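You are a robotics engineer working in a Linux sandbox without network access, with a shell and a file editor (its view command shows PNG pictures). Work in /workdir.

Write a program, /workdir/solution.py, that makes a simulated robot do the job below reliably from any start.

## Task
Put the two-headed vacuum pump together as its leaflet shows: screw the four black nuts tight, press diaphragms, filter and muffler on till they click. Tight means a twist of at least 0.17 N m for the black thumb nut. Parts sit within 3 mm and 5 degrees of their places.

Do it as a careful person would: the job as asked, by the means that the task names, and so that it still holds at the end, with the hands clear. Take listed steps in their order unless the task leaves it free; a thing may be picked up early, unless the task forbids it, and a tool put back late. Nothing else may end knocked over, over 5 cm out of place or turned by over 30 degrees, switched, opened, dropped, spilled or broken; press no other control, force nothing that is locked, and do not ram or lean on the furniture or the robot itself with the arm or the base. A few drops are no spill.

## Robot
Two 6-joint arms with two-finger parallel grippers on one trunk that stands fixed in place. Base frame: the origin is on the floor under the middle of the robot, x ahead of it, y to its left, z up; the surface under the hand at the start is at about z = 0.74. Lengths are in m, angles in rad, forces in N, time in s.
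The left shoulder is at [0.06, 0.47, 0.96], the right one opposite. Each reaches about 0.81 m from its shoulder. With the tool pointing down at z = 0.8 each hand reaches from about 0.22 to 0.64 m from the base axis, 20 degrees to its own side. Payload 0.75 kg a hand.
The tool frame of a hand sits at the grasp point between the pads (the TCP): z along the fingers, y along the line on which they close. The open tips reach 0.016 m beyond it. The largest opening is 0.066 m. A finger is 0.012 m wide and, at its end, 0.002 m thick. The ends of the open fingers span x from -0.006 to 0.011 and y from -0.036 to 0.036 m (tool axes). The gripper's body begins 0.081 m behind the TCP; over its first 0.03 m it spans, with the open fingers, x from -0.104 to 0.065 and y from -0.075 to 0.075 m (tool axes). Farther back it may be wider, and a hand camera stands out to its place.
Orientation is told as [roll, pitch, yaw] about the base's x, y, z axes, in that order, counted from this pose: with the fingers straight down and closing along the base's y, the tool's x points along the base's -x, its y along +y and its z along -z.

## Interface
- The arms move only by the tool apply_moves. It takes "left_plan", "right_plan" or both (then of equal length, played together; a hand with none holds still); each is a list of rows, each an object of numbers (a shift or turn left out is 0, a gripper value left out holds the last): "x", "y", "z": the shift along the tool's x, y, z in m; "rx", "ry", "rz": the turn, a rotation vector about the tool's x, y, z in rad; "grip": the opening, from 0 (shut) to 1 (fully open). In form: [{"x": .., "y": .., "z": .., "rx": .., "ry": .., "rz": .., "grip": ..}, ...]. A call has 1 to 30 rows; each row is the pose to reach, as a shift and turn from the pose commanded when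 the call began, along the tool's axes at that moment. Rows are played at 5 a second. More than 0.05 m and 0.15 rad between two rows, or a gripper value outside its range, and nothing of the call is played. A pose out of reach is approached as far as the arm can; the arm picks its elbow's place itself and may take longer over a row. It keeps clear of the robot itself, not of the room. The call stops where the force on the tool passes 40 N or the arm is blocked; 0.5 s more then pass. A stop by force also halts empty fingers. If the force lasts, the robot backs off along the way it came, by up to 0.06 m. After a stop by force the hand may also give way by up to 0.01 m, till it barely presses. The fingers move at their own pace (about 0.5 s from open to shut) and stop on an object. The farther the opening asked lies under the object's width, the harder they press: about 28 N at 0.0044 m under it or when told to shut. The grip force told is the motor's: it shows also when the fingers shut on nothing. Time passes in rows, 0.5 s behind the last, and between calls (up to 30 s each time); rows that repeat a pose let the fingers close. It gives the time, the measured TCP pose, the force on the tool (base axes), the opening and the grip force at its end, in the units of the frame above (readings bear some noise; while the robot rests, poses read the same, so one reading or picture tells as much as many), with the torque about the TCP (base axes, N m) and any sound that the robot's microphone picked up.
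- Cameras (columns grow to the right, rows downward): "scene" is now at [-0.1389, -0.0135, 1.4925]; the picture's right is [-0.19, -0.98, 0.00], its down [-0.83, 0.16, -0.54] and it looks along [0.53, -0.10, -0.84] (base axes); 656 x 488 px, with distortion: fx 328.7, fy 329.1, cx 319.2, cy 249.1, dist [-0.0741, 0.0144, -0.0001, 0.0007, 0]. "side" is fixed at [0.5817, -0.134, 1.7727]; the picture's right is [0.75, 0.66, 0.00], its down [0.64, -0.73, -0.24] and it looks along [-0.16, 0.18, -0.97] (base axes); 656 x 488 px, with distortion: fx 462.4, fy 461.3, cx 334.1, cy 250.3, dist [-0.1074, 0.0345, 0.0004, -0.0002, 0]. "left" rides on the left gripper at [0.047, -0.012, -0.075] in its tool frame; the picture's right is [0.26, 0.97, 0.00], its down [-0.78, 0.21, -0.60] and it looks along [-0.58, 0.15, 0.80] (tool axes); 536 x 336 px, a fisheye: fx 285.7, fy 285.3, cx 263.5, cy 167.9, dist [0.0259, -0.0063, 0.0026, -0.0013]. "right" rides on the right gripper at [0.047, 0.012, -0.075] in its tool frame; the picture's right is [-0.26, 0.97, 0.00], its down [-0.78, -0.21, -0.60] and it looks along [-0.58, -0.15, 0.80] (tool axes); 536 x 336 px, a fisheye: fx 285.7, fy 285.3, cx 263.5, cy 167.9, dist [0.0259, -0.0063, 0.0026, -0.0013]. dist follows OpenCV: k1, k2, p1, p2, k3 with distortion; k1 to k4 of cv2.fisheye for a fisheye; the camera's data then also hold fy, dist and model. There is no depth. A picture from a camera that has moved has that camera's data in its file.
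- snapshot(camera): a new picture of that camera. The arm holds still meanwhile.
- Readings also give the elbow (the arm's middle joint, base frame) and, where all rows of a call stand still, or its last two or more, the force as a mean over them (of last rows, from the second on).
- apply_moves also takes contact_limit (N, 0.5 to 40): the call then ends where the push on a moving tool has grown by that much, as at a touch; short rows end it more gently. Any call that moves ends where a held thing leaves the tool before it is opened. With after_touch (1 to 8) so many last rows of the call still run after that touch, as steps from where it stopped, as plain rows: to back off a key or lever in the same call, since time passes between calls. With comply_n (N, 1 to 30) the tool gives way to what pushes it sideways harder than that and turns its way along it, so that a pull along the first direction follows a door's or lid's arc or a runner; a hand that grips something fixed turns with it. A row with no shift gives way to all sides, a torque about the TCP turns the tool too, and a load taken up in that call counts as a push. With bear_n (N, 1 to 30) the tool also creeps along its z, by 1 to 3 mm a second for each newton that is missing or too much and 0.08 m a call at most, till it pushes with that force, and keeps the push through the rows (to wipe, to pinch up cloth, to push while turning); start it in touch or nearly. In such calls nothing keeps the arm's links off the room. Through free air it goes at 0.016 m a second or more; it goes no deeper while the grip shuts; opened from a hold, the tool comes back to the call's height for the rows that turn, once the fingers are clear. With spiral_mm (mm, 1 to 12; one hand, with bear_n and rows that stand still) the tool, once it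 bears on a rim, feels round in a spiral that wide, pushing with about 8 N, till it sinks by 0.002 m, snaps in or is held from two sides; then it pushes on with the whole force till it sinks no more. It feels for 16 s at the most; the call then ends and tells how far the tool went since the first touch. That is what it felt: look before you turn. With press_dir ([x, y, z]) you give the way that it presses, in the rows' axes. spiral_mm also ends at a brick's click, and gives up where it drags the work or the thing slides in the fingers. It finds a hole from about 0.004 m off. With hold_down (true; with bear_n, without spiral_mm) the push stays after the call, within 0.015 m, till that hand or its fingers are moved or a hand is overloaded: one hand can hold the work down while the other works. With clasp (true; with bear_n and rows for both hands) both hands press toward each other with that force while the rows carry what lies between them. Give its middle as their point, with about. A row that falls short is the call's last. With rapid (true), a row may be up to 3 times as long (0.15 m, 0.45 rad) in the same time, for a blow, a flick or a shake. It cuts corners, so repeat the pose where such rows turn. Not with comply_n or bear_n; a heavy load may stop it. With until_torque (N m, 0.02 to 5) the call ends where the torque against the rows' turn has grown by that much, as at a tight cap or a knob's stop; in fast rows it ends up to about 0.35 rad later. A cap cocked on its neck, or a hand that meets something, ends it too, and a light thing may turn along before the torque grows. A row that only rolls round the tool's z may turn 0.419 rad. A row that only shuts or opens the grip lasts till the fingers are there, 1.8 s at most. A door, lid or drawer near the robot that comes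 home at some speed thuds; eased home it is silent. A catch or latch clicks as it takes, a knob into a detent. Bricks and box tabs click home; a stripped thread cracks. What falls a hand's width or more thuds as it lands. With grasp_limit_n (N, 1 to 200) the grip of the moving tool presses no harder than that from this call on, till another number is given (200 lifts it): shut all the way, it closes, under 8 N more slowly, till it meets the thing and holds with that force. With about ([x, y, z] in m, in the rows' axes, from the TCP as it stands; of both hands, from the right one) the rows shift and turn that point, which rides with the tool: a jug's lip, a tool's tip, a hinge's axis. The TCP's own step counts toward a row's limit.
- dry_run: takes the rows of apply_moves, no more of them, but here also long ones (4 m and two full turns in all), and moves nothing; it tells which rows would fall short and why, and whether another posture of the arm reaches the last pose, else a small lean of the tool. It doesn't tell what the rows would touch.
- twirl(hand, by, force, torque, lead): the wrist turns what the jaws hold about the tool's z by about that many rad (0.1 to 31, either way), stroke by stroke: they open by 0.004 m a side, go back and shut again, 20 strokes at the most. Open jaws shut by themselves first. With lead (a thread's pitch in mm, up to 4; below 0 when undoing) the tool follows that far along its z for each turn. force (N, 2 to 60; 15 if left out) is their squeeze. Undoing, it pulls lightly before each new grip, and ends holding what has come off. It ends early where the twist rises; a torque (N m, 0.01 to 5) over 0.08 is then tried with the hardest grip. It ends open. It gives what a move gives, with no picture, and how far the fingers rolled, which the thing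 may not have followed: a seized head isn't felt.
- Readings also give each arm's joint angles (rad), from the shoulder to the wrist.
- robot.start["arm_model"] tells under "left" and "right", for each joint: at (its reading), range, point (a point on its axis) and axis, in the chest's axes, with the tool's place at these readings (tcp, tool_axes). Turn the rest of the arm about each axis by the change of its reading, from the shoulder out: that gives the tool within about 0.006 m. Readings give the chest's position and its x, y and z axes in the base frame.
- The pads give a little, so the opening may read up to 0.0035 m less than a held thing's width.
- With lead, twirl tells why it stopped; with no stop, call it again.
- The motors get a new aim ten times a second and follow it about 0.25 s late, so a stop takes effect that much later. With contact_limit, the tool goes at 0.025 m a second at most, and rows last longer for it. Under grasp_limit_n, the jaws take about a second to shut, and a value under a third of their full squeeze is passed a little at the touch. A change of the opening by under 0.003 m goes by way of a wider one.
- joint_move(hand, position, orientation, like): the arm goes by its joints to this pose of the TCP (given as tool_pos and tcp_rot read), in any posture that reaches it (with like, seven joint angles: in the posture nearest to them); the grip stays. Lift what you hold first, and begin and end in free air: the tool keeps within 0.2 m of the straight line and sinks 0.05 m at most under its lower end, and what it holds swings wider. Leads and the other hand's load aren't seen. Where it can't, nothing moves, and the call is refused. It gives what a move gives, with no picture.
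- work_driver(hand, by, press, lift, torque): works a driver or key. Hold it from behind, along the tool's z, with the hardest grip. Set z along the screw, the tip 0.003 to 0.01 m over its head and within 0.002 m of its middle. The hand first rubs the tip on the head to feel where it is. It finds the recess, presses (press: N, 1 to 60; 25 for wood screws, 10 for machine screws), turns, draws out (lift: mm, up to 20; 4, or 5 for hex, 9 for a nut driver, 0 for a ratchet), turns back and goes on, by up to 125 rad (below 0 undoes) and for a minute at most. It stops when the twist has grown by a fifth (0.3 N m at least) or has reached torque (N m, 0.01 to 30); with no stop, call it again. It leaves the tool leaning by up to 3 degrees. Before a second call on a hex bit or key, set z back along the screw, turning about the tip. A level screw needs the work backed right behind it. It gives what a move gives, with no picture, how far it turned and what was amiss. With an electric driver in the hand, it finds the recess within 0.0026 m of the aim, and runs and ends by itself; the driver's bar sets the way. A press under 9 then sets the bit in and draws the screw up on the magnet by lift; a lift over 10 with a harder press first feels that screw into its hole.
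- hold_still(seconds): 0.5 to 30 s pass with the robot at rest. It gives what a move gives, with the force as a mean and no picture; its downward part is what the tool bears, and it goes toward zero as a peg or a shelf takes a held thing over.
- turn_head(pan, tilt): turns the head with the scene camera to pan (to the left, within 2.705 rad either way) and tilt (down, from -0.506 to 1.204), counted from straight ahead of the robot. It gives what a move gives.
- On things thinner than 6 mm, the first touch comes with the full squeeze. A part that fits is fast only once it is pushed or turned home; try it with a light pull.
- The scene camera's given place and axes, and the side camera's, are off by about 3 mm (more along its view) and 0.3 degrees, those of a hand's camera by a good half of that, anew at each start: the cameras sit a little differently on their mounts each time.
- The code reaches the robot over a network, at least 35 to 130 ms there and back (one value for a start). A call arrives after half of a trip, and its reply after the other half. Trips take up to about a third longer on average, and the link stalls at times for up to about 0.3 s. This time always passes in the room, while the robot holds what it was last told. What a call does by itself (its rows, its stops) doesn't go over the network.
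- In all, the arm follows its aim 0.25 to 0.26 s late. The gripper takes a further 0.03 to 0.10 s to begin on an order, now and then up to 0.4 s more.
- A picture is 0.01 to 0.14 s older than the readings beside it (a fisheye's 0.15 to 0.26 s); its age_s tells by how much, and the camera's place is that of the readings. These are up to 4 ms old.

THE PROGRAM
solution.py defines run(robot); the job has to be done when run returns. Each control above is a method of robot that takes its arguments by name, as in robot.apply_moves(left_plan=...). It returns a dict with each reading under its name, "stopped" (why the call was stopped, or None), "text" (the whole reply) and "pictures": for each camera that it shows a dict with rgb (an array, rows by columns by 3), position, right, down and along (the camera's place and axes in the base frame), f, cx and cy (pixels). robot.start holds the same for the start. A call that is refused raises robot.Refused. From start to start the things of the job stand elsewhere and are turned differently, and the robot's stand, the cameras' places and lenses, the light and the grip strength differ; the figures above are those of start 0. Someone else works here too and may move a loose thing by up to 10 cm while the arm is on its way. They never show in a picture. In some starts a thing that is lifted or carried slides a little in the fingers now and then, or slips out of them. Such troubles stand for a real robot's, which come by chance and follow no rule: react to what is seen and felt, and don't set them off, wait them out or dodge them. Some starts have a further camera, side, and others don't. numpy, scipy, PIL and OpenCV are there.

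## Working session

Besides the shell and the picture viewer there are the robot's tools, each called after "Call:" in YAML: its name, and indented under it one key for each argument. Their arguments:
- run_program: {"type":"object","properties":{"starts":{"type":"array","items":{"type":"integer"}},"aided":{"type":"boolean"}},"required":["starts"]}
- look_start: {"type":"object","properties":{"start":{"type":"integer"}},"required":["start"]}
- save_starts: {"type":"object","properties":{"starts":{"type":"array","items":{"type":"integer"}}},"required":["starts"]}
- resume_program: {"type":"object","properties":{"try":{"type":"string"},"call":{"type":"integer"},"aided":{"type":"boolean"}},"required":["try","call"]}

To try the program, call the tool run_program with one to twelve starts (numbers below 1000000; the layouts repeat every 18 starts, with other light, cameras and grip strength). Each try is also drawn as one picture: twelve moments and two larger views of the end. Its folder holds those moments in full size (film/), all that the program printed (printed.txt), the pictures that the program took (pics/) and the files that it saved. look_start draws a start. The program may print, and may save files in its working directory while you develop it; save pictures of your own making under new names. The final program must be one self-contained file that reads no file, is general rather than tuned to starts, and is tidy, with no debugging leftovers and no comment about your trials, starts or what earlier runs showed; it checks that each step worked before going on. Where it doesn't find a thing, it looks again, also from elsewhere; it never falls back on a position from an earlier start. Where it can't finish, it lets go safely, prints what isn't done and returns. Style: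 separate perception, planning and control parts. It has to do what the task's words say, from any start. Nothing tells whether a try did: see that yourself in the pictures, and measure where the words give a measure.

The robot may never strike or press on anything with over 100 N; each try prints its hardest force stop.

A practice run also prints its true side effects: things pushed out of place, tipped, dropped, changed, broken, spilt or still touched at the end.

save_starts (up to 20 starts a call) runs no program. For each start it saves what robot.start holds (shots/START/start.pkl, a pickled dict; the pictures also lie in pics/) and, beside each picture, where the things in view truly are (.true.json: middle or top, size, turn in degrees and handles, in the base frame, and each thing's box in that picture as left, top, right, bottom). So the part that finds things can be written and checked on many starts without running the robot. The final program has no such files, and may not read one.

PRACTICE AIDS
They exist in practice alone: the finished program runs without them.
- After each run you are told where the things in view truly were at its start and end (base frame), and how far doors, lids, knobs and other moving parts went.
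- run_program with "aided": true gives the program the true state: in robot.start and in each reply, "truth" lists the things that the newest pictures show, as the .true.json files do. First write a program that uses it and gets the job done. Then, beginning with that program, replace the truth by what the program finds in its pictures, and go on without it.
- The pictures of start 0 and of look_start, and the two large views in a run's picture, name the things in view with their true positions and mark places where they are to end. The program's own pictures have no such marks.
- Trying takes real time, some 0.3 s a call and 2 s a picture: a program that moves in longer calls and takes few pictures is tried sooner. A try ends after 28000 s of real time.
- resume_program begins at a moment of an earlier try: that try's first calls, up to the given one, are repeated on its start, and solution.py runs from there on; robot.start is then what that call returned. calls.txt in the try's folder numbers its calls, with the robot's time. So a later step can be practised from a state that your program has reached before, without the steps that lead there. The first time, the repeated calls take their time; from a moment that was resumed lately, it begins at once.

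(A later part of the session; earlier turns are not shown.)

```bash
cd /workdir; cat src/a_geometry.py src/b_shapes.py src/c_parts.py
```

```text
"""Assembles the two-headed vacuum pump in the order of its leaflet.

The parts are found by fitting their shapes to the pictures. Every fine move is
measured in the hand's own camera, since the arm's readings are too coarse for it.
"""
import cv2
import numpy as np
from scipy.spatial.transform import Rotation


class Trouble(Exception):
    """A step did not work."""


# ======================================================================
# Geometry
# ======================================================================

MM = 0.001
UP, LEVEL = np.array([0.0, 0.0, 1.0]), np.array([1.0, 1.0, 0.0])
TOOL_DOWN = np.diag([-1.0, 1.0, -1.0])


def turn(vector):
    """The rotation matrix of a rotation vector."""
    return cv2.Rodrigues(np.array(vector, float))[0]


def turn_vector(matrix):
    return Rotation.from_matrix(matrix).as_rotvec()


def about_z(angle):
    return turn([0.0, 0.0, angle])


def unit(v):
    v = np.asarray(v, float)
    return v / np.maximum(np.linalg.norm(v, axis=-1, keepdims=True), 1e-12)


def wrap(angle, period=2 * np.pi):
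    return (angle + period / 2) % period - period / 2


class Pose:
    """A rigid frame: rotation R and position p."""

    def __init__(self, p=(0, 0, 0), R=None):
        self.p = np.array(p, float)
        self.R = np.eye(3) if R is None else np.array(R, float)

    def __matmul__(self, other):
        return Pose(self.p + self.R @ other.p, self.R @ other.R)

    def __call__(self, points):
        return np.asarray(points, float) @ self.R.T + self.p

    @property
    def inv(self):
        return Pose(-self.R.T @ self.p, self.R.T)

    @property
    def yaw(self):
        return np.arctan2(self.R[1, 0] - self.R[0, 1], self.R[0, 0] + self.R[1, 1])

    @property
    def lean(self):
        return np.arccos(np.clip(self.R[2, 2], -1, 1))

    def shifted(self, shift):
        return Pose(self.p + shift, self.R)

    def moved(self, step):
        """Shifted by step[:3] and turned about its origin by step[3:], in the parent's axes."""
        return Pose(self.p + step[:3], turn(step[3:]) @ self.R)

    def step_to(self, other):
        return np.r_[other.p - self.p, turn_vector(other.R @ self.R.T)]

    def swung(self, centre, vector):
        R = turn(vector)
        return Pose(centre + R @ (self.p - centre), R @ self.R)


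def level(p, yaw=0.0):
    return Pose(p, about_z(yaw))


def leaning(p, heading, tilt):
    """A tool at p that points down, and by tilt towards heading."""
    return Pose(p, about_z(heading) @ turn([0, -tilt, 0]) @ TOOL_DOWN)


def span(a, b):
    """How far two poses are apart, with the turn counted as a length."""
    step = a.step_to(b)
    return np.linalg.norm(step[:3]) + 0.15 * np.linalg.norm(step[3:])


def orthonormal(matrix):
    u, _, v = np.linalg.svd(matrix)
    return u @ v


class Lens:
    """Maps points in a camera's axes to pixels and back."""

    def __init__(self, picture):
        self.focal = np.array([picture["f"], picture.get("fy", picture["f"])])
        self.centre = np.array([picture["cx"], picture["cy"]])
        self.dist = np.array(picture.get("dist", np.zeros(5)), float)
        self.fisheye = picture.get("model") == "fisheye"
        self.matrix = np.array([[self.focal[0], 0, self.centre[0]], [0, self.focal[1], self.centre[1]], [0, 0, 1]])

    def project(self, points):
        """The pixels at which these points show."""
        xy, z, k = points[..., :2], points[..., 2:], self.dist
        if self.fisheye:
            r = np.maximum(np.linalg.norm(xy, axis=-1, keepdims=True), 1e-9)
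            a = np.minimum(np.arctan2(r, z), 1.5)
            s = a * a
            flat = xy / r * a * (1 + s * (k[0] + s * (k[1] + s * (k[2] + s * k[3]))))
        else:
            flat = np.clip(xy / np.maximum(z, 1e-6), -2, 2)
            x, y = flat[..., :1], flat[..., 1:]
            s = x * x + y * y
            skew = np.concatenate([2 * k[2] * x * y + k[3] * (s + 2 * x * x),
                                   2 * k[3] * x * y + k[2] * (s + 2 * y * y)], -1)
            flat = flat * (1 + s * (k[0] + s * (k[1] + s * k[4]))) + skew
        return flat * self.focal + self.centre

    def rays(self, pixels):
        """The unit rays through these pixels."""
        pixels = np.asarray(pixels, float)
        undo = cv2.fisheye.undistortPoints if self.fisheye else cv2.undistortPoints
        flat = undo(np.ascontiguousarray(pixels).reshape(-1, 1, 2), self.matrix, self.dist).reshape(pixels.shape)
        return unit(np.concatenate([flat, np.ones_like(flat[..., :1])], -1))


def camera_pose(picture):
    return Pose(picture["position"], orthonormal(np.column_stack([picture[k] for k in ("right", "down", "along")])))


# ======================================================================
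# Shapes: the parts as boxes and cylinders
# ======================================================================

PAINT = {name: np.array(rgb, float) for name, rgb in dict(
    mat=(112, 162, 134), white=(240, 235, 225), red=(195, 55, 50), blue=(62, 98, 195), black=(58, 56, 56),
    metal=(175, 172, 170), brass=(165, 130, 50), sky=(70, 165, 235), orange=(220, 90, 60), hole=(28, 28, 28),
    grey=(100, 100, 102), steel=(150, 148, 146)).items()}
METAL_SIDE = np.array([80.0, 108.0, 98.0])
SIDE_SHADE = 0.6
THIN = 0.2


class Solid:
    """A box, or a cylinder along one axis. Sizes are given in mm. Marks are very thin solids."""

    def __init__(self, low, high, paint, axis=None, edges=True):
        low, high = np.array(low, float) * MM, np.array(high, float) * MM
        self.centre, self.half = (low + high) / 2, (high - low) / 2
        self.paint, self.axis, self.edges = paint, axis, edges
        self.order = [0, 1, 2] if axis is None else [(axis + 1) % 3, (axis + 2) % 3, axis]

    def outline(self, eye, spacing):
        """Points on the edges that may show from eye, and their tangents."""
        h = self.half[self.order]
        flat = h < THIN * MM

        def along(length):
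            n = int(np.clip(length / spacing, 3, 60))
            return (np.arange(n) + 0.5) / n

        points, tangents = [], []
        if self.axis is None:
            for a in np.flatnonzero(~flat):
                b, c = (a + 1) % 3, (a + 2) % 3
                for sb in ((0,) if flat[b] else (-1, 1)):
                    for sc in ((0,) if flat[c] else (-1, 1)):
                        s = along(2 * h[a])
                        line = np.zeros((len(s), 3))
                        line[:, a], line[:, b], line[:, c] = (2 * s - 1) * h[a], sb * h[b], sc * h[c]
                        points.append(line)
                        tangents.append(np.tile(np.eye(3)[a], (len(s), 1)))
        else:
            a = 2 * np.pi * along(max(2 * np.pi * h[0], 10 * spacing))
            for end in ((0,) if flat[2] else (-1, 1)):
                points.append(np.column_stack([h[0] * np.cos(a), h[0] * np.sin(a), 0 * a + end * h[2]]))
                tangents.append(np.column_stack([-np.sin(a), np.cos(a), 0 * a]))
            e = (eye - self.centre)[self.order]
            if not flat[2] and np.hypot(e[0], e[1]) > h[0] * 1.01:
                s = along(2 * h[2])
                for side in (-1, 1):
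                    a = np.arctan2(e[1], e[0]) + side * np.arccos(h[0] / np.hypot(e[0], e[1]))
                    points.append(np.column_stack([0 * s + h[0] * np.cos(a), 0 * s + h[0] * np.sin(a),
                                                   (2 * s - 1) * h[2]]))
                    tangents.append(np.tile(UP, (len(s), 1)))
        back = np.argsort(self.order)
        return np.vstack(points)[:, back] + self.centre, np.vstack(tangents)[:, back]

    def pierce(self, eye, rays):
        """Where the rays enter and leave, and the axis of the face they enter (3 for a curved one)."""
        o, h = (eye - self.centre)[self.order], self.half[self.order]
        d = rays[:, self.order]
        d = np.where(np.abs(d) < 1e-9, 1e-9, d)
        mid, half = -o / d, h / np.abs(d)
        enter, leave = mid - half, mid + half
        if self.axis is None:
            return enter.max(1), leave.min(1), enter.argmax(1)
        a = d[:, 0] ** 2 + d[:, 1] ** 2
        b = (d[:, 0] * o[0] + d[:, 1] * o[1]) / a
        square = b * b - (o[0] ** 2 + o[1] ** 2 - h[0] ** 2) / a
        root = np.sqrt(np.maximum(square, 0))
        out = np.where(square > 0, np.minimum(root - b, leave[:, 2]), -np.inf)
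        return np.maximum(-b - root, enter[:, 2]), out, np.where(enter[:, 2] > -b - root, self.axis, 3)

    def distance(self, points):
        """The signed distance of points from the surface."""
        h = self.half[self.order]
        d = (points - self.centre)[..., self.order]
        if self.axis is None:
            d = np.abs(d) - h
        else:
            d = np.stack([np.hypot(d[..., 0], d[..., 1]) - h[0], np.abs(d[..., 2]) - h[2]], -1)
        return np.linalg.norm(np.maximum(d, 0), axis=-1) + np.minimum(d.max(-1), 0)

    def colours(self):
        """The colour expected on the faces across x, y and z, and on a curved one."""
        top = PAINT[self.paint]
        side = METAL_SIDE if self.paint == "metal" else top * SIDE_SHADE
        return np.array([side, side, top, top * 0.85 if self.axis != 2 or self.paint == "steel" else side])


def box(x, y, z, paint, edges=True):
    return Solid((x[0], y[0], z[0]), (x[1], y[1], z[1]), paint, None, edges)


def post(x, y, radius, z, paint, edges=True):
    return Solid((x - radius, y - radius, z[0]), (x + radius, y + radius, z[1]), paint, 2, edges)


def disc(x, y, radius, z, paint):
    return post(x, y, radius, (z, z + THIN / 2), paint)


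def roller(y, z, radius, paint):
    return Solid((-radius, y[0], z - radius), (radius, y[1], z + radius), paint, 1)


class Shape:
    """A rigid set of solids. Its origin is the middle of its underside."""

    def __init__(self, solids):
        self.solids = list(solids)
        self.low = np.min([s.centre - s.half for s in self.solids], 0)
        self.high = np.max([s.centre + s.half for s in self.solids], 0)
        self.middle = (self.low + self.high) / 2
        self.radius = np.linalg.norm(self.high - self.low) / 2
        self.colours = np.array([s.colours() for s in self.solids])

    def outline(self, eye, spacing):
        pieces = [s.outline(eye, spacing) for s in self.solids if s.edges]
        return np.vstack([p for p, _ in pieces]), np.vstack([t for _, t in pieces])

    def cast(self, eye, rays, chord=0.0):
        """For each unit ray: the distance to the first hit (inf for none), the solid and the face."""
        depth, which, face = np.full(len(rays), np.inf), np.full(len(rays), -1), np.zeros(len(rays), int)
        for i, solid in enumerate(self.solids):
            enter, leave, side = solid.pierce(eye, rays)
            hit = (leave - enter > chord) & (enter > 0) & (enter < depth)
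            depth[hit], which[hit], face[hit] = enter[hit], i, side[hit]
        return depth, which, face

    def distance(self, points):
        return np.min([s.distance(points) for s in self.solids if s.half.min() > THIN * MM], 0)


# ======================================================================
# The parts of the pump and where they belong (mm; x ahead, y to the left)
# ======================================================================

TABLE = 0.74
BLOCK_Y, STUD_X, NIPPLE_Y = 70.2, 40.0, 16.1
PIPE_ENDS = (NIPPLE_Y - BLOCK_Y, BLOCK_Y - NIPPLE_Y)
BLOCK_TOP, PLATE_TOP, HEAD_TOP, STUD_TOP = 66.0, 76.0, 88.0, 100.0
THREAD, PITCH, TIGHT = 6 * MM, 1 * MM, 0.17


def drive_shape():
    solids = [box((-53.9, 53.9), (-105.2, 105.2), (0, 5.9), "black"), roller((-42.2, 42.2), 36.3, 27.8, "black")]
    for y, label in ((BLOCK_Y, "blue"), (-BLOCK_Y, "red")):
        solids += [box((-49.9, 49.9), (y - 28, y + 28), (5.9, 64.9), "metal"), disc(0, y, 22.9, 64.9, "steel"),
                   box((-50.0, -49.9), (y - 23.2, y + 23.2), (14.4, 50.9), label), disc(0, y, 3.9, 67.7, "steel")]
        solids += [post(x, y, 2.9, (64.9, 98.4), "steel") for x in (-STUD_X, STUD_X)]
    return Shape(solids)


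def plate_shape():
    return Shape([box((-50.1, 50.1), (-28.1, 28.1), (0, 9.6), "white"), disc(0, 0, 9.5, 9.6, "hole")]
                 + [disc(x, 0, 3.45, 9.6, "hole") for x in (-STUD_X, STUD_X)]
                 + [box((-11.8, 11.8), y, (9.6, 9.7), "orange") for y in ((14.2, 21.8), (-21.8, -14.2))])


def head_shape(paint, y):
    """y is the place of the brass nipple; the steel one stands opposite."""
    return Shape([box((-50, 50), (-28, 28), (0, 11.4), paint), post(0, y, 7.7, (11.4, 14.2), "brass"),
                  post(0, y, 4.8, (14.2, 23.4), "brass"), disc(0, y, 2.8, 25.0, "hole"),
                  post(0, -y, 3.0, (11.4, 19.0), "steel", False), disc(0, -y, 1.75, 19.9, "hole")]
                 + [disc(x, 0, 3.7, 11.4, "hole") for x in (-STUD_X, STUD_X)])


def pipe_shape():
    return Shape([roller(PIPE_ENDS, 17.1, 5.7, "sky")] + [post(0, y, 8.45, (0, 22.4), "grey") for y in PIPE_ENDS]
                 + [disc(0, y, 6.0, 25.6, "grey") for y in PIPE_ENDS])


def diaphragm_shape():
    return Shape([post(0, 0, 21.9, (0, 3.5), "black"), post(0, 0, 7.85, (3.5, 13.2), "black"),
                  disc(0, 0, 7.85, 13.2, "grey")])


def nut_shape():
    return Shape([post(0, 0, 8.0, (0, 5.3), "black", False), post(0, 0, 11.9, (5.3, 14.4), "black"),
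                  disc(0, 0, 3.15, 14.4, "hole")])


def filter_shape():
    return Shape([post(0, 0, 11.8, (0, 11.4), "blue"), post(0, 0, 11.4, (11.4, 35.8), "brass"),
                  post(0, 0, 11.9, (35.8, 38.5), "blue")])


class Hold:
    """A way to grip a part. Lengths are given in mm.

    width: between the pads. play: how much wider the fingers open. tips: how high over the part's underside their
    ends stay. at: the grip's middle, in the part's x and y. headings: those that the hand may have to the part,
    in degrees; their opposites serve as well.
    """

    def __init__(self, width, tips, headings=range(0, 180, 12), at=(0, 0), play=12.0):
        self.width, self.tips, self.at, self.opening = width * MM, tips * MM, np.r_[at, 0] * MM, (width + play) * MM
        self.headings = np.radians(np.r_[headings, np.add(headings, 180)])


class Kind:
    """A sort of part.

    tone, mark: the colour by which it is picked out, and the height of that colour's middle in mm.
    period: the turn after which it looks the same (0 for a round one).
    holds: the first is the one to fit it with; the others serve to fetch it from a tight place.
    tops: the spots (x, y, z in mm) on which the closed fingertips can push it down. weight is in N.
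    """

    def __init__(self, name, shape, count, tone, mark, period, holds=(), tops=(), weight=0.2):
        self.name, self.shape, self.count, self.tone, self.mark = name, shape, count, tone, mark * MM
        self.period, self.holds, self.weight = period, holds, weight
        self.touches = [Hold(0.0, z, at=(x, y), play=0.0) for x, y, z in tops]


ACROSS = Hold(56, 2.0, [0], play=10)
BY_RIM = [Hold(21, 3.0, [0], (0, y), 10) for y in (17.5, -17.5)]
BY_BLOCK = [Hold(56, 53.0, [0], (-36, y), 10) for y in (BLOCK_Y, -BLOCK_Y)]
BY_ELBOW = [Hold(16.9, 8.0, range(66, 115, 12), (0, y)) for y in PIPE_ENDS]
DRIVE = Kind("pump drive", drive_shape(), 1, "red", 32.6, 2 * np.pi, BY_BLOCK, weight=0.0)
DIAPHRAGM = Kind("pump diaphragm", diaphragm_shape(), 2, "dark", 2, 0, [Hold(15.7, 5.0, range(0, 180, 5), play=8)],
                 [(0, 0, 13.5)])
PLATE = Kind("valve plate", plate_shape(), 2, "light", 9, np.pi, [ACROSS] + BY_RIM, [(25, 0, 10), (-25, 0, 10)], 0.8)
BLUE_HEAD = Kind("blue pump head", head_shape("blue", NIPPLE_Y), 1, "blue", 7, 2 * np.pi,
                 [ACROSS, Hold(9.6, 15.5, at=(0, NIPPLE_Y))], [(25, 0, 12), (-25, 0, 12)], 1.3)
RED_HEAD = Kind("red pump head", head_shape("red", -NIPPLE_Y), 1, "red", 7, 2 * np.pi,
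                [ACROSS, Hold(9.6, 15.5, at=(0, -NIPPLE_Y))], [(25, 0, 12), (-25, 0, 12)], 1.3)
NUT = Kind("black thumb nut", nut_shape(), 4, "dark", 9, 0, [Hold(23.5, 3.5, play=10)])
PIPE = Kind("link pipe", pipe_shape(), 1, "sky", 17, np.pi, [Hold(11.4, 10.0, [90])] + BY_ELBOW,
            [(0, y, 26) for y in PIPE_ENDS])
FILTER = Kind("inlet filter", filter_shape(), 1, "blue", 38, 0, [Hold(23.0, 20.0)], [(0, 0, 39)])
MUFFLER = Kind("exhaust muffler", Shape([post(0, 0, 10.1, (0, 29.7), "red")]), 1, "red", 15, 0, [Hold(20.3, 13.0)],
               [(0, 0, 30)])
PARTS = (PLATE, BLUE_HEAD, RED_HEAD, PIPE, DIAPHRAGM, FILTER, MUFFLER, NUT)


class Seat:
    """A part's place on the drive. Lengths are given in mm.

    mouth: the height at which it first meets what guides it. way: whether it is laid, clicked or screwed on.
    """

    def __init__(self, name, kind, at, mouth, way="laid"):
        self.name, self.kind, self.way = name, kind, way
        self.pose, self.mouth = Pose(np.array(at) * MM), (mouth - at[2]) * MM


SEATS = (Seat("left diaphragm", DIAPHRAGM, (0, BLOCK_Y, 61.5), 68, "clicked"),
         Seat("right diaphragm", DIAPHRAGM, (0, -BLOCK_Y, 61.5), 68, "clicked"),
         Seat("right valve plate", PLATE, (0, -BLOCK_Y, BLOCK_TOP), STUD_TOP),
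         Seat("left valve plate", PLATE, (0, BLOCK_Y, BLOCK_TOP), STUD_TOP),
         Seat("red head", RED_HEAD, (0, -BLOCK_Y, PLATE_TOP), STUD_TOP),
         Seat("blue head", BLUE_HEAD, (0, BLOCK_Y, PLATE_TOP), STUD_TOP),
         Seat("far left nut", NUT, (STUD_X, BLOCK_Y, HEAD_TOP), STUD_TOP, "screwed"),
         Seat("near left nut", NUT, (-STUD_X, BLOCK_Y, HEAD_TOP), STUD_TOP, "screwed"),
         Seat("far right nut", NUT, (STUD_X, -BLOCK_Y, HEAD_TOP), STUD_TOP, "screwed"),
         Seat("near right nut", NUT, (-STUD_X, -BLOCK_Y, HEAD_TOP), STUD_TOP, "screwed"),
         Seat("link pipe", PIPE, (0, 0, HEAD_TOP), 96),
         Seat("inlet filter", FILTER, (0, BLOCK_Y + NIPPLE_Y, 90.2), 101, "clicked"),
         Seat("exhaust muffler", MUFFLER, (0, -BLOCK_Y - NIPPLE_Y, 90.2), 101, "clicked"))
```

```bash
cd /workdir; cat src/d_perception.py
```

```text
# ======================================================================
# Perception
# ======================================================================

# How far a fit may move a part: one sigma of its three shifts and three turns.
GUESSED = np.array([8 * MM, 8 * MM, 0, 0, 0, 0.15])
LYING = np.array([2.5 * MM, 2.5 * MM, 0, 0, 0, 0.04])
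STANDING = np.array([0.5 * MM, 0.5 * MM, 0, 0, 0, 0.003])
HELD = np.array([0.25 * MM, 0.25 * MM, 1.5 * MM, 0.007, 0.007, 0.015])
JOSTLED = np.array([0.5 * MM, 0.5 * MM, 1.5 * MM, 0.03, 0.03, 0.015])
THREADED = np.array([0.05 * MM, 0.05 * MM, 0.7 * MM, 0, 0, 0])
PLACED = np.array([0.5 * MM, 0.5 * MM, 2.0 * MM, 0.01, 0.01, 0.005])
FITTED = np.array([0.15 * MM, 0.15 * MM, 0, 0, 0, 0.002])

# How many pixels to either side an edge is sought, round by round.
WIDE, NARROW = (10, 6, 3, 2), (5, 3, 2)

# One finger, in the tool's axes from its pad: two convex pieces, and edges (from, to, outward, number of points).
FINGER_BLADE = np.array([[9, 0, 16.5], [-1, 0, 16.3], [9, 1.5, 16.3], [-20.5, 5, -43], [22, 5, -34.5],
                         [21, 24.5, -41.5], [-21, 22, -45], [-23, 9, -76], [-22, 22, -75]]) * MM
FINGER_KNUCKLE = np.array([[16.5, 5, -32.5], [18.5, 24, -34], [21, 5.5, -40], [25.5, 28.5, -42], [23.5, 6, -46.5],
                           [28, 26, -50.5], [17, 7, -69], [21, 24, -74], [-20, 7, -75], [-20, 22, -75]]) * MM
FINGER_EDGES = (((-2.4, 0.3, 11.7), (-15.6, 3.7, -27.3), (-1, 0, 0), 20),
                ((9.4, 2.3, 13.7), (15.4, 12.1, -13.5), (1, 0, 0), 16),
                ((1.0, 0.0, 16.2), (8.0, 0.2, 16.7), (0, 0, 1), 4))


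def finger_mask(lens, mount, opening, size, margin):
    """The pixels of a hand's picture that its fingers cover."""
    mask = np.zeros(size, np.uint8)
    share = np.linspace(0, 1, 5)[:, None, None]
    for corners in (FINGER_BLADE, FINGER_KNUCKLE):
        i, j = np.triu_indices(len(corners), 1)
        points = (corners[i] * share + corners[j] * (1 - share)).reshape(-1, 3) + [0, opening / 2, 0]
        for side in (1, -1):
            pixels = lens.project(mount.inv(points * [1, side, 1]))
            cv2.fillConvexPoly(mask, cv2.convexHull(np.round(pixels).astype(np.int32)), 1)
    return cv2.dilate(mask, cv2.getStructuringElement(cv2.MORPH_ELLIPSE, (2 * margin + 1,) * 2)) > 0


def sample(image, pixels):
    """The image's values at these pixels, interpolated."""
    shape = pixels.shape[:-1]
    flat = pixels.reshape(-1, 2).astype(np.float32)
    count = len(flat)
    flat = np.vstack([flat, np.zeros((-count % 1024, 2), np.float32)]).reshape(-1, 1024, 2)
    values = cv2.remap(image, flat, None, cv2.INTER_LINEAR, borderMode=cv2.BORDER_REPLICATE)
    return values.reshape(-1, *image.shape[2:])[:count].reshape(shape + image.shape[2:])


def find_mount(pictures, mount, opening):
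    """Where a hand's camera truly sits on the tool, from the outline of the dark, open fingers in its pictures."""
    lens = Lens(pictures[0])
    points, along, outward = np.hstack([
        (np.linspace(a, b, n) * MM + [0, opening / 2, 0], [np.subtract(b, a)] * n, [out] * n) * np.array([1, side, 1])
        for a, b, out, n in FINGER_EDGES for side in (1, -1)])
    images = [cv2.GaussianBlur(picture["rgb"].max(2).astype(np.float32), (0, 0), 0.8) for picture in pictures]
    for width, step, gap in ((7 * MM, 1 * MM, 3.0), (1 * MM, 0.2 * MM, 1.2)):
        pixels, ahead, outside = [lens.project(mount.inv(points + 1e-4 * unit(d))) for d in (0 * along, along, outward)]
        normal = unit(ahead - pixels)[:, ::-1] * [1, -1]
        normal *= gap * np.sign(np.sum((outside - pixels) * normal, 1, keepdims=True))
        shifts = grid(*[(width, step)] * 3)
        pixels = lens.project(mount.inv(points - shifts[:, None]))
        score = sum(np.clip(sample(image, pixels + normal) - sample(image, pixels - normal), 0, 70).sum(1)
                    for image in images)
        mount = mount.shifted(shifts[score.argmax()])
    return mount


TONES = ("mat", "dark", "red", "blue", "sky", "brass", "light")
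CHROMA = np.array([[0.274, 0.397], [0.335, 0.347], [0.56, 0.23], [0.19, 0.32], [0.18, 0.37], [0.45, 0.39]])
MAT, DARK, LIGHT = map(TONES.index, ("mat", "dark", "light"))
KIN = np.array([TONES.index({"light": "dark", "sky": "blue"}.get(name, name)) for name in TONES])


def tones_of(rgb):
    """Sorts balanced colours into the tones, by their shares of red and green and by their brightness."""
    total = rgb.sum(-1) + 1e-3
    tone = np.linalg.norm(rgb[..., None, :2] / total[..., None, None] - CHROMA, axis=-1).argmin(-1)
    tone[(tone == MAT) & (total < 220)] = DARK
    tone[(tone == DARK) & (total > 570)] = LIGHT
    return tone


class Body:
    """A frame with a pose in its parent (or in the room). spread is the covariance that the last fit left."""

    def __init__(self, pose, parent=None):
        self.pose, self.parent, self.spread = pose, parent, np.zeros((6, 6))

    @property
    def place(self):
        return self.pose if self.parent is None else self.parent.place @ self.pose

    @property
    def lineage(self):
        return [self] + (self.parent.lineage if self.parent else [])

    def pixel_motion(self, motion, points):
        """How pixels move with this body's three shifts and three turns, given how they move with its points."""
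        axes = self.parent.place.R if self.parent else np.eye(3)
        return np.concatenate([motion @ axes, np.cross((points - self.place.p)[:, None], motion) @ axes], -1)


class Camera(Body):
    """A camera. Its gain makes the green mat in the given picture come out in the mat's own colour."""

    def __init__(self, picture, pose, parent=None):
        super().__init__(pose, parent)
        rgb = picture["rgb"].reshape(-1, 3).astype(float)
        green = (rgb[:, 1] > 1.2 * rgb[:, 0]) & (rgb[:, 1] > 0.98 * rgb[:, 2]) & (rgb[:, 1] > 50)
        self.gain = PAINT["mat"] / np.median(rgb[green], 0) if green.mean() > 0.01 else np.ones(3)


class Item(Body):
    """A part. play is one sigma of each shift and turn (in the room's axes) by which a fit may move it.

    edges and support tell how many of its edge points were last in view, and the share confirmed.
    """

    def __init__(self, kind, pose, play=LYING):
        super().__init__(pose)
        self.kind, self.shape, self.play = kind, kind.shape, play
        self.edges, self.support = 0, 0.0

    def attach(self, parent, play):
        self.pose, self.parent, self.play = (parent.place.inv @ self.place if parent else self.place), parent, play

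    def slack(self):
        """A square root of the covariance that its play amounts to; a round part doesn't turn about its axis."""
        root = np.kron(np.eye(2), self.parent.place.R.T if self.parent else np.eye(3)) * self.play
        if not self.kind.period:
            root[3:] -= np.outer(self.pose.R[:, 2], self.pose.R[:, 2]) @ root[3:]
        return root


class View:
    """A picture, its camera, and the pixels that are blind."""

    def __init__(self, picture, camera, blind=None):
        self.rgb = picture["rgb"].astype(np.float32)
        self.smooth = cv2.GaussianBlur(self.rgb, (0, 0), 0.6)
        self.tones = tones_of(self.smooth * camera.gain)
        self.lens, self.camera = Lens(picture), camera
        self.clear = np.zeros(self.rgb.shape[:2], bool)
        self.clear[2:-2, 2:-2] = True
        if blind is not None:
            self.clear &= ~blind

    @property
    def eye(self):
        return self.camera.place.p

    def project(self, points):
        return self.lens.project(self.camera.place.inv(points))

    def rays(self, pixels):
        return self.lens.rays(pixels) @ self.camera.place.R.T

    def index(self, pixels):
        x, y = np.round(pixels[..., 0]).astype(int), np.round(pixels[..., 1]).astype(int)
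        return np.clip(y, 0, self.clear.shape[0] - 1), np.clip(x, 0, self.clear.shape[1] - 1)

    def shows(self, pixels):
        return self.clear[self.index(pixels)]

    def on_plane(self, pixels, height):
        rays, eye = self.rays(pixels), self.eye
        return eye + rays * ((height - eye[2]) / np.minimum(rays[..., 2], -0.05))[..., None]


def cast_scene(eye, items, rays, chord=0.0):
    """For rays from eye: the depth of the first hit, the item hit and the colour to expect."""
    depth, owner = np.full(len(rays), np.inf), np.full(len(rays), -1)
    colour = np.tile(PAINT["mat"], (len(rays), 1))
    for index, item in enumerate(items):
        pose = item.place
        towards = pose(item.shape.middle) - eye
        near = np.flatnonzero(towards @ towards - (rays @ towards) ** 2 < item.shape.radius ** 2)
        if len(near):
            d, which, face = item.shape.cast(pose.inv(eye), rays[near] @ pose.R, chord)
            first = d < depth[near]
            hit = near[first]
            depth[hit], owner[hit] = d[first], index
            colour[hit] = item.shape.colours[which[first], face[first]]
    return depth, owner, colour


class Edges:
    """The points on the items' edges that the view should show, and the change of colour across each.

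    Edges between two black faces are left out: they hardly show.
    """

    def __init__(self, view, items, pitch=4.0):
        eye = view.eye
        points, tangents, owner = [np.zeros((0, 3))], [np.zeros((0, 3))], [np.zeros(0, int)]
        for index, item in enumerate(items):
            pose = item.place
            spacing = pitch * np.linalg.norm(pose(item.shape.middle) - eye) / view.lens.focal[0]
            p, t = item.shape.outline(pose.inv(eye), spacing)
            points.append(pose(p))
            tangents.append(t @ pose.R.T)
            owner.append(np.full(len(p), index))
        points, tangents, owner = np.vstack(points), np.vstack(tangents), np.concatenate(owner)
        pixels = view.project(points)
        ahead = unit(points - eye) @ view.camera.place.R[:, 2] > 0.3
        keep = np.flatnonzero(view.shows(pixels) & ahead)
        reach = np.linalg.norm(points[keep] - eye, axis=1)
        keep = keep[cast_scene(eye, items, unit(points[keep] - eye), 0.05 * MM)[0] > reach - 0.6 * MM]
        self.view, self.points, self.owner, self.pixels = view, points[keep], owner[keep], pixels[keep]
        self.along = unit(view.project(self.points + tangents[keep] * 1e-4) - self.pixels)
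        self.normal = self.along[:, ::-1] * [1, -1]
        self.change = np.zeros((len(keep), 3))
        if len(keep):
            beside = np.vstack([self.pixels + 1.2 * self.normal, self.pixels - 1.2 * self.normal])
            colour = cast_scene(eye, items, view.rays(beside))[2]
            self.change = colour[:len(keep)] - colour[len(keep):]
            black = (colour.max(1) > PAINT["hole"].max()) & (colour.max(1) <= PAINT["black"].max())
            self.keep(~black.reshape(2, -1).all(0))

    def keep(self, chosen):
        for name in ("points", "owner", "pixels", "along", "normal", "change"):
            setattr(self, name, getattr(self, name)[chosen])

    def strength(self, gradient):
        """How well colour gradients (point, candidate, rgb) across the edges agree with the expected change."""
        size = np.linalg.norm(self.change, axis=1)[:, None]
        signed = np.einsum("nkc,nc->nk", gradient, unit(self.change))
        plain = np.linalg.norm(gradient, axis=-1)
        return np.where(size > 110, np.maximum(signed, 0), np.maximum(signed, 0.7 * plain))

    def match(self, width):
        """The offset along each normal to the likeliest edge in the picture, and its weight."""
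        if not len(self.owner):
            return np.zeros(0), np.zeros(0)
        steps = np.arange(-width - 1.0, width + 1.01, 0.5)
        line = self.pixels[:, None] + steps[None, :, None] * self.normal[:, None]
        profile = sum(sample(self.view.smooth, line + s * self.along[:, None]) for s in (-1.0, 0.0, 1.0)) / 3
        strength = self.strength(profile[:, 2:] - profile[:, :-2])
        left, mid, right, offsets = strength[:, :-2], strength[:, 1:-1], strength[:, 2:], steps[2:-2]
        peak = (mid >= left) & (mid > right) & (mid > 3.0) & self.view.shows(line[:, 2:-2])
        score = peak * np.sqrt(np.minimum(mid, 60)) * np.exp(-(offsets / width) ** 2)
        rows, best = np.arange(len(score)), score.argmax(1)
        left, mid, right = left[rows, best], mid[rows, best], right[rows, best]
        offset = offsets[best] + 0.25 * (left - right) / np.minimum(left - 2 * mid + right, -1e-6)
        found = score[rows, best] > 0
        return np.where(found, offset, 0.0), found * np.minimum(mid / 20, 1.0)

    def motion(self, items, bodies):
        """How each pixel moves as each body moves: (point, 2, body, 6)."""
        view = self.view
        slope = np.stack([view.project(self.points + d) - self.pixels for d in np.eye(3) * 1e-5], -1) / 1e-5
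        result = np.zeros((len(self.owner), 2, len(bodies), 6))
        for index, body in enumerate(bodies):
            sign = (np.array([body in item.lineage for item in items], int) - (body in view.camera.lineage))[self.owner]
            own = sign != 0
            result[own, :, index] = body.pixel_motion(slope[own], self.points[own]) * sign[own, None, None]
        return result


def fit(view, items, slacks, searches=(6, 3, 2)):
    """Adjusts bodies till the items' edges agree with the picture.

    slacks gives, for each body that may move, a square root of the covariance of its pose.
    searches: how many pixels to either side an edge is sought, round by round.
    """
    bodies, roots = list(slacks), np.array(list(slacks.values()))
    starts, state = [body.pose for body in bodies], np.zeros(6 * len(bodies))
    for search in searches:
        edges = Edges(view, items)
        offset, weight = edges.match(search)
        slope = np.einsum("nu,nubk->nbk", edges.normal, edges.motion(items, bodies))
        slope = np.einsum("nbk,bkj->nbj", slope, roots).reshape(len(offset), len(state))
        step = np.zeros(len(state))
        for width in np.geomspace(search * 0.7, max(0.5, search * 0.2), 5):
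            w = weight / (1 + ((offset - slope @ step) / width) ** 2) ** 2
            spread = np.linalg.inv(slope.T @ (slope * w[:, None]) + np.eye(len(state)))
            step = spread @ (slope.T @ (w * offset) - state)
        state += step
        for index, (body, root) in enumerate(zip(bodies, roots)):
            own = slice(6 * index, 6 * index + 6)
            body.pose, body.spread = starts[index].moved(root @ state[own]), root @ spread[own, own] @ root.T
    confirmed = (weight > 0.2) & (np.abs(offset - slope @ step) < 1.0)
    for index, item in enumerate(items):
        item.edges = int((edges.owner == index).sum())
        item.support = confirmed[edges.owner == index].mean() if item.edges else 0.0


def refit(view, items, item, steps):
    """Fits one part anew from each of these steps (in the room's axes); keeps a fit that is clearly better."""
    close = [other for other in items if np.linalg.norm(other.place.p - item.place.p) < 0.15]
    start, axes = item.pose, np.kron(np.eye(2), item.parent.place.R if item.parent else np.eye(3))
    fits = [(max(0.5, item.support + 0.1), start, item.support)]
    for step in steps:
        item.pose = start.moved(step @ axes)
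        fit(view, close, {item: 2 * item.slack()}, (5, 3, 2))
        fits.append((item.support * (item.edges > 10) - 5 * np.linalg.norm(step[:3]), item.pose, item.support))
    _, item.pose, item.support = max(fits, key=lambda each: each[0])


def scan(view, items, body, steps):
    """Tries these steps on a body and keeps the one with which the edges agree best."""
    edges = Edges(view, items, 6.0)
    moving = np.flatnonzero(np.abs(edges.motion(items, [body])).sum((1, 2, 3)) > 0)
    if len(moving) < 6:
        return
    edges.keep(moving[::max(1, len(moving) // 250)])
    pixels = edges.pixels[:, None] + np.einsum("nuk,sk->nsu", edges.motion(items, [body])[:, :, 0], steps)
    soft, across = cv2.GaussianBlur(view.rgb, (0, 0), 1.3), 1.5 * edges.normal[:, None]
    strength = edges.strength(sample(soft, pixels + across) - sample(soft, pixels - across))
    score = np.where(view.shows(pixels), np.sqrt(np.minimum(strength, 70)), 2.0).sum(0)
    body.pose = body.pose.moved(steps[score.argmax()])


def grid(*ranges):
    """All combinations of values; each range is (half its width, its step)."""
    axes = [np.arange(-round(width / step), round(width / step) + 1) * step for width, step in ranges]
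    return np.stack(np.meshgrid(*axes, indexing="ij"), -1).reshape(-1, len(ranges))


def sweep_aim(view, items, body, angle):
    """Finds the aim of the camera that this body carries, when it may be off by this angle."""
    turns = grid((angle, 0.009), (angle, 0.009), (angle * 0.6, 0.035)) @ view.camera.place.R.T
    scan(view, items, body, np.hstack([np.cross(view.eye - body.pose.p, turns), turns]))


class Likeness:
    """How far a picture bears out an item's colours.

    seen: the share of it, and of the pixels round it, that should show. inside: how well it has its colours there.
    around: the share of the pixels round it that don't have its tone. ground: the share of them that show the mat.
    """

    def __init__(self, view, item, items):
        self.seen = self.inside = self.around = self.ground = 0.0
        shape, eye, size = item.shape, view.eye, np.array(view.clear.shape[::-1])
        if unit(item.place(shape.middle) - eye) @ view.camera.place.R[:, 2] < 0.5:
            return
        corners = view.project(item.place(shape.middle + grid(*[(1, 1)] * 3) * (shape.high - shape.low) / 2))
        low, high = np.maximum(corners.min(0), -80), np.minimum(corners.max(0), size + 80)
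        if np.any(high <= low):
            return
        step = int(np.sqrt(np.prod(high - low) / 2500)) + 1
        lattice = np.stack(np.meshgrid(*[np.arange(int(a) - 4 * step, b + 4 * step, step) for a, b in zip(low, high)]))
        pixels = lattice.reshape(2, -1).T
        rays = view.rays(pixels)
        depth, _, colour = cast_scene(eye, [item], rays)
        free = view.shows(pixels) & (cast_scene(eye, [i for i in items if i is not item], rays)[0] >= depth)
        own = np.isfinite(depth)
        near, far = [cv2.dilate(own.reshape(lattice.shape[1:]).astype(np.uint8), np.ones((n, n))).ravel() > 0
                     for n in (3, 7)]
        if np.sum(own & free) * step ** 2 >= 25:
            blurred = cv2.GaussianBlur(colour.reshape(*lattice.shape[1:], 3), (0, 0), 1.2 / step).reshape(-1, 3)
            found, ring = KIN[view.tones[view.index(pixels)]], far & ~near
            right = (found == KIN[tones_of(colour)]) | ((found == KIN[tones_of(blurred)]) & (found != MAT))
            self.seen = np.mean(free[own | ring])
            self.inside = np.mean(np.where(right, 1.0, 0.4 * (found != MAT))[own & free])
            beside = np.append(found[ring & free], MAT)
            self.around, self.ground = np.mean(beside != KIN[TONES.index(item.kind.tone)]), np.mean(beside == MAT)

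    @property
    def merit(self):
        return self.inside * self.around


def patches(view, chosen, height):
    """The patches of the chosen pixels, laid out at a height: (middle, length, heading) of each."""
    mask = cv2.morphologyEx(chosen.astype(np.uint8), cv2.MORPH_OPEN, np.ones((2, 2)))
    contours, tree = cv2.findContours(mask, cv2.RETR_CCOMP, cv2.CHAIN_APPROX_NONE)
    found = []
    for number, contour in enumerate(contours):
        if len(contour) > 7 and tree[0, number, 3] < 0:
            middle, sides, angle = cv2.minAreaRect(view.on_plane(contour[:, 0] - 0.5, height)[:, :2].astype(np.float32))
            found.append((np.array(middle), max(sides), np.radians(angle + 90 * (sides[1] > sides[0]))))
    return found


def unexplained(view, items):
    """The pixels that show neither the mat nor a known item."""
    strange, covered = (view.tones != MAT) & view.clear, np.zeros(view.clear.shape, np.uint8)
    rows, columns = np.nonzero(strange)
    if len(rows):
        covered[rows, columns] = cast_scene(view.eye, items, view.rays(np.column_stack([columns, rows])))[1] >= 0
    return strange & ~cv2.dilate(covered, np.ones((5, 5))).astype(bool)


def guesses(view, kind, strange):
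    """Poses at which a part of this kind may be lying."""
    def toned(*names):
        return patches(view, strange & np.isin(view.tones, list(map(TONES.index, names))), TABLE + kind.mark)

    if kind is DRIVE:
        reds, blues = [[middle for middle, length, _ in toned(*names) if 0.02 < length < 0.1]
                       for names in (("red", "brass"), ("blue", "sky"))]
        return [level([*(red + blue) / 2, TABLE], np.arctan2(red[0] - blue[0], blue[1] - red[1])) @ Pose([0.05, 0, 0])
                for red in reds for blue in blues if abs(np.linalg.norm(red - blue) - 2 * BLOCK_Y * MM) < 0.02]
    deep, wide, height = kind.shape.high - kind.shape.low
    size, across = max(deep, wide), np.pi / 2 * (wide > deep)
    found = toned(kind.tone) + patches(view, strange, TABLE + min(kind.mark, height / 2))
    return [level([*middle, TABLE], heading + across + extra) for middle, length, heading in found
            for extra in ((0, np.pi) if kind.period > np.pi else (0,))
            if 0.45 * size < length < 1.25 * size + 2.5 * height]


def detect(view, kind, poses, items):
    """The part of this kind that the picture shows best near one of these poses, or None."""
    best, best_merit = None, 0.0
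    for pose in poses:
        item = Item(kind, pose, GUESSED)
        close = [other for other in items if np.linalg.norm(other.place.p - pose.p) < 0.3]
        if Likeness(view, item, close).merit < 0.45:
            continue
        fit(view, close + [item], {item: item.slack()}, (5, 3, 2, 2))
        like = Likeness(view, item, close)
        merit = like.merit + 0.2 * item.support + 0.3 * like.ground
        plain = like.seen > 0.7 and like.inside > 0.57 and like.around > 0.8 and like.ground > 0.45
        if plain and item.support > 0.6 and merit > best_merit:
            best, best_merit = item, merit
    return best


class Bench:
    """What is known of the parts, kept up from picture to picture. The drive is the landmark for all else."""

    def __init__(self):
        self.items, self.drive, self.origin = [], None, None
        self.overview, self.open_ground = None, None

    def others(self, item):
        return [other for other in self.items if other is not item]

    def loose(self, kinds=PARTS):
        return [item for item in self.items if item.kind in kinds and item.parent is None]

    def missing(self, doubtful=()):
        counted = [item.kind for item in self.items if item not in doubtful]
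        return [kind for kind in (DRIVE,) + PARTS if counted.count(kind) < kind.count]

    def backing(self):
        """The share of the edges of the drive, and of what is fitted to it, that the last picture confirmed."""
        pump = [item for item in self.items if self.drive in item.lineage]
        return (sum(item.support * item.edges for item in pump) + 30) / (sum(item.edges for item in pump) + 40)

    @property
    def astray(self):
        return self.backing() < 0.45 and self.drive.parent is None

    def track(self, view, carrier, root, searches):
        """Fits the parts and the camera's carrier to a picture; root is the slack of that carrier.

        Where the pump is poorly borne out, a wider search is tried as well, and the better fit is kept.
        """
        before, results = {body: body.pose for body in self.items + [carrier]}, []
        for slack, widths in ((root, searches), (2 * root, WIDE)):
            for body, pose in before.items():
                body.pose = pose
            fit(view, self.items, {carrier: slack, **{item: item.slack() for item in self.items}}, widths)
            results.append((self.backing() - 0.05 * len(results), {body: dict(vars(body)) for body in before}))
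            if self.backing() > 0.6:
                break
        for body, state in max(results, key=lambda result: result[0])[1].items():
            vars(body).update(state)
        for item in self.items:
            if item.support < 0.45 or item.edges < 10:
                item.pose = before[item]

    def seek_drive(self, view, reach, angle):
        """Seeks the drive this far round its known place, and keeps a place that the picture bears out clearly."""
        drive, before, backing = self.drive, self.drive.pose, self.backing()
        for share in (1.0, 0.3):
            steps = grid(*[(share * reach, share * reach / 12)] * 2, (share * angle, share * angle / 6))
            scan(view, self.items, drive, np.insert(steps, [2, 2, 2], 0.0, 1))
        fit(view, self.items, {drive: np.diag(GUESSED)})
        if self.backing() < max(0.6, backing + 0.2):
            drive.pose = before
            fit(view, self.items, {drive: np.zeros((6, 6))}, (2,))

    def review(self, view):
        """Forgets the loose parts that the picture shows to be gone; looks for missing and doubtful ones."""
        for item in self.loose():
            if item.support < 0.7:
                like = Likeness(view, item, self.items)
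                if like.seen > 0.75 and (like.inside < 0.5 or max(like.around, item.support) < 0.4):
                    self.items.remove(item)
        doubtful = [item for item in self.loose() if item.edges > 15 and item.support < 0.45]
        strange = None
        for kind in self.missing(doubtful):
            while kind in self.missing(doubtful) and (self.drive or kind is DRIVE):
                known = [item for item in self.items if item not in doubtful]
                strange = unexplained(view, known) if strange is None else strange
                item = detect(view, kind, list(filter(self.within, guesses(view, kind, strange))), known)
                if item is None:
                    break
                self.add(item, doubtful)
                strange = None

    def add(self, item, doubtful):
        """Takes in a newly found part, in the stead of any in its place, and of doubtful ones that are one too many."""
        item.play = STANDING if item.kind is DRIVE else LYING
        if item.kind is DRIVE:
            self.drive, self.origin = item, item.pose
        for other in sorted(self.loose(), key=lambda other: span(other.place, item.place)):
            overlap = min(a.shape.distance(a.place.inv(b.place.p + MM * UP)) for a, b in ((item, other), (other, item)))
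            surplus = other.kind is item.kind and other in doubtful and item.kind not in self.missing()
            if overlap < 5 * MM or surplus:
                self.items.remove(other)
        self.items.append(item)

    def within(self, pose):
        """Whether a place belongs to this kit's part of the bench."""
        return 0.2 < pose.p[0] < 0.9 and abs(pose.p[1] - (self.drive.pose.p[1] if self.drive else 0.0)) < 0.44

    def map_ground(self, view):
        """Keeps, from a picture of the whole bench, where nothing but the mat and the known parts are."""
        other = cv2.morphologyEx(unexplained(view, self.items).astype(np.uint8), cv2.MORPH_OPEN, np.ones((2, 2)))
        self.overview, self.open_ground = view, view.clear & (other == 0)

    def on_mat(self, points):
        return self.open_ground[self.overview.index(self.overview.project(points))].all(-1)
```

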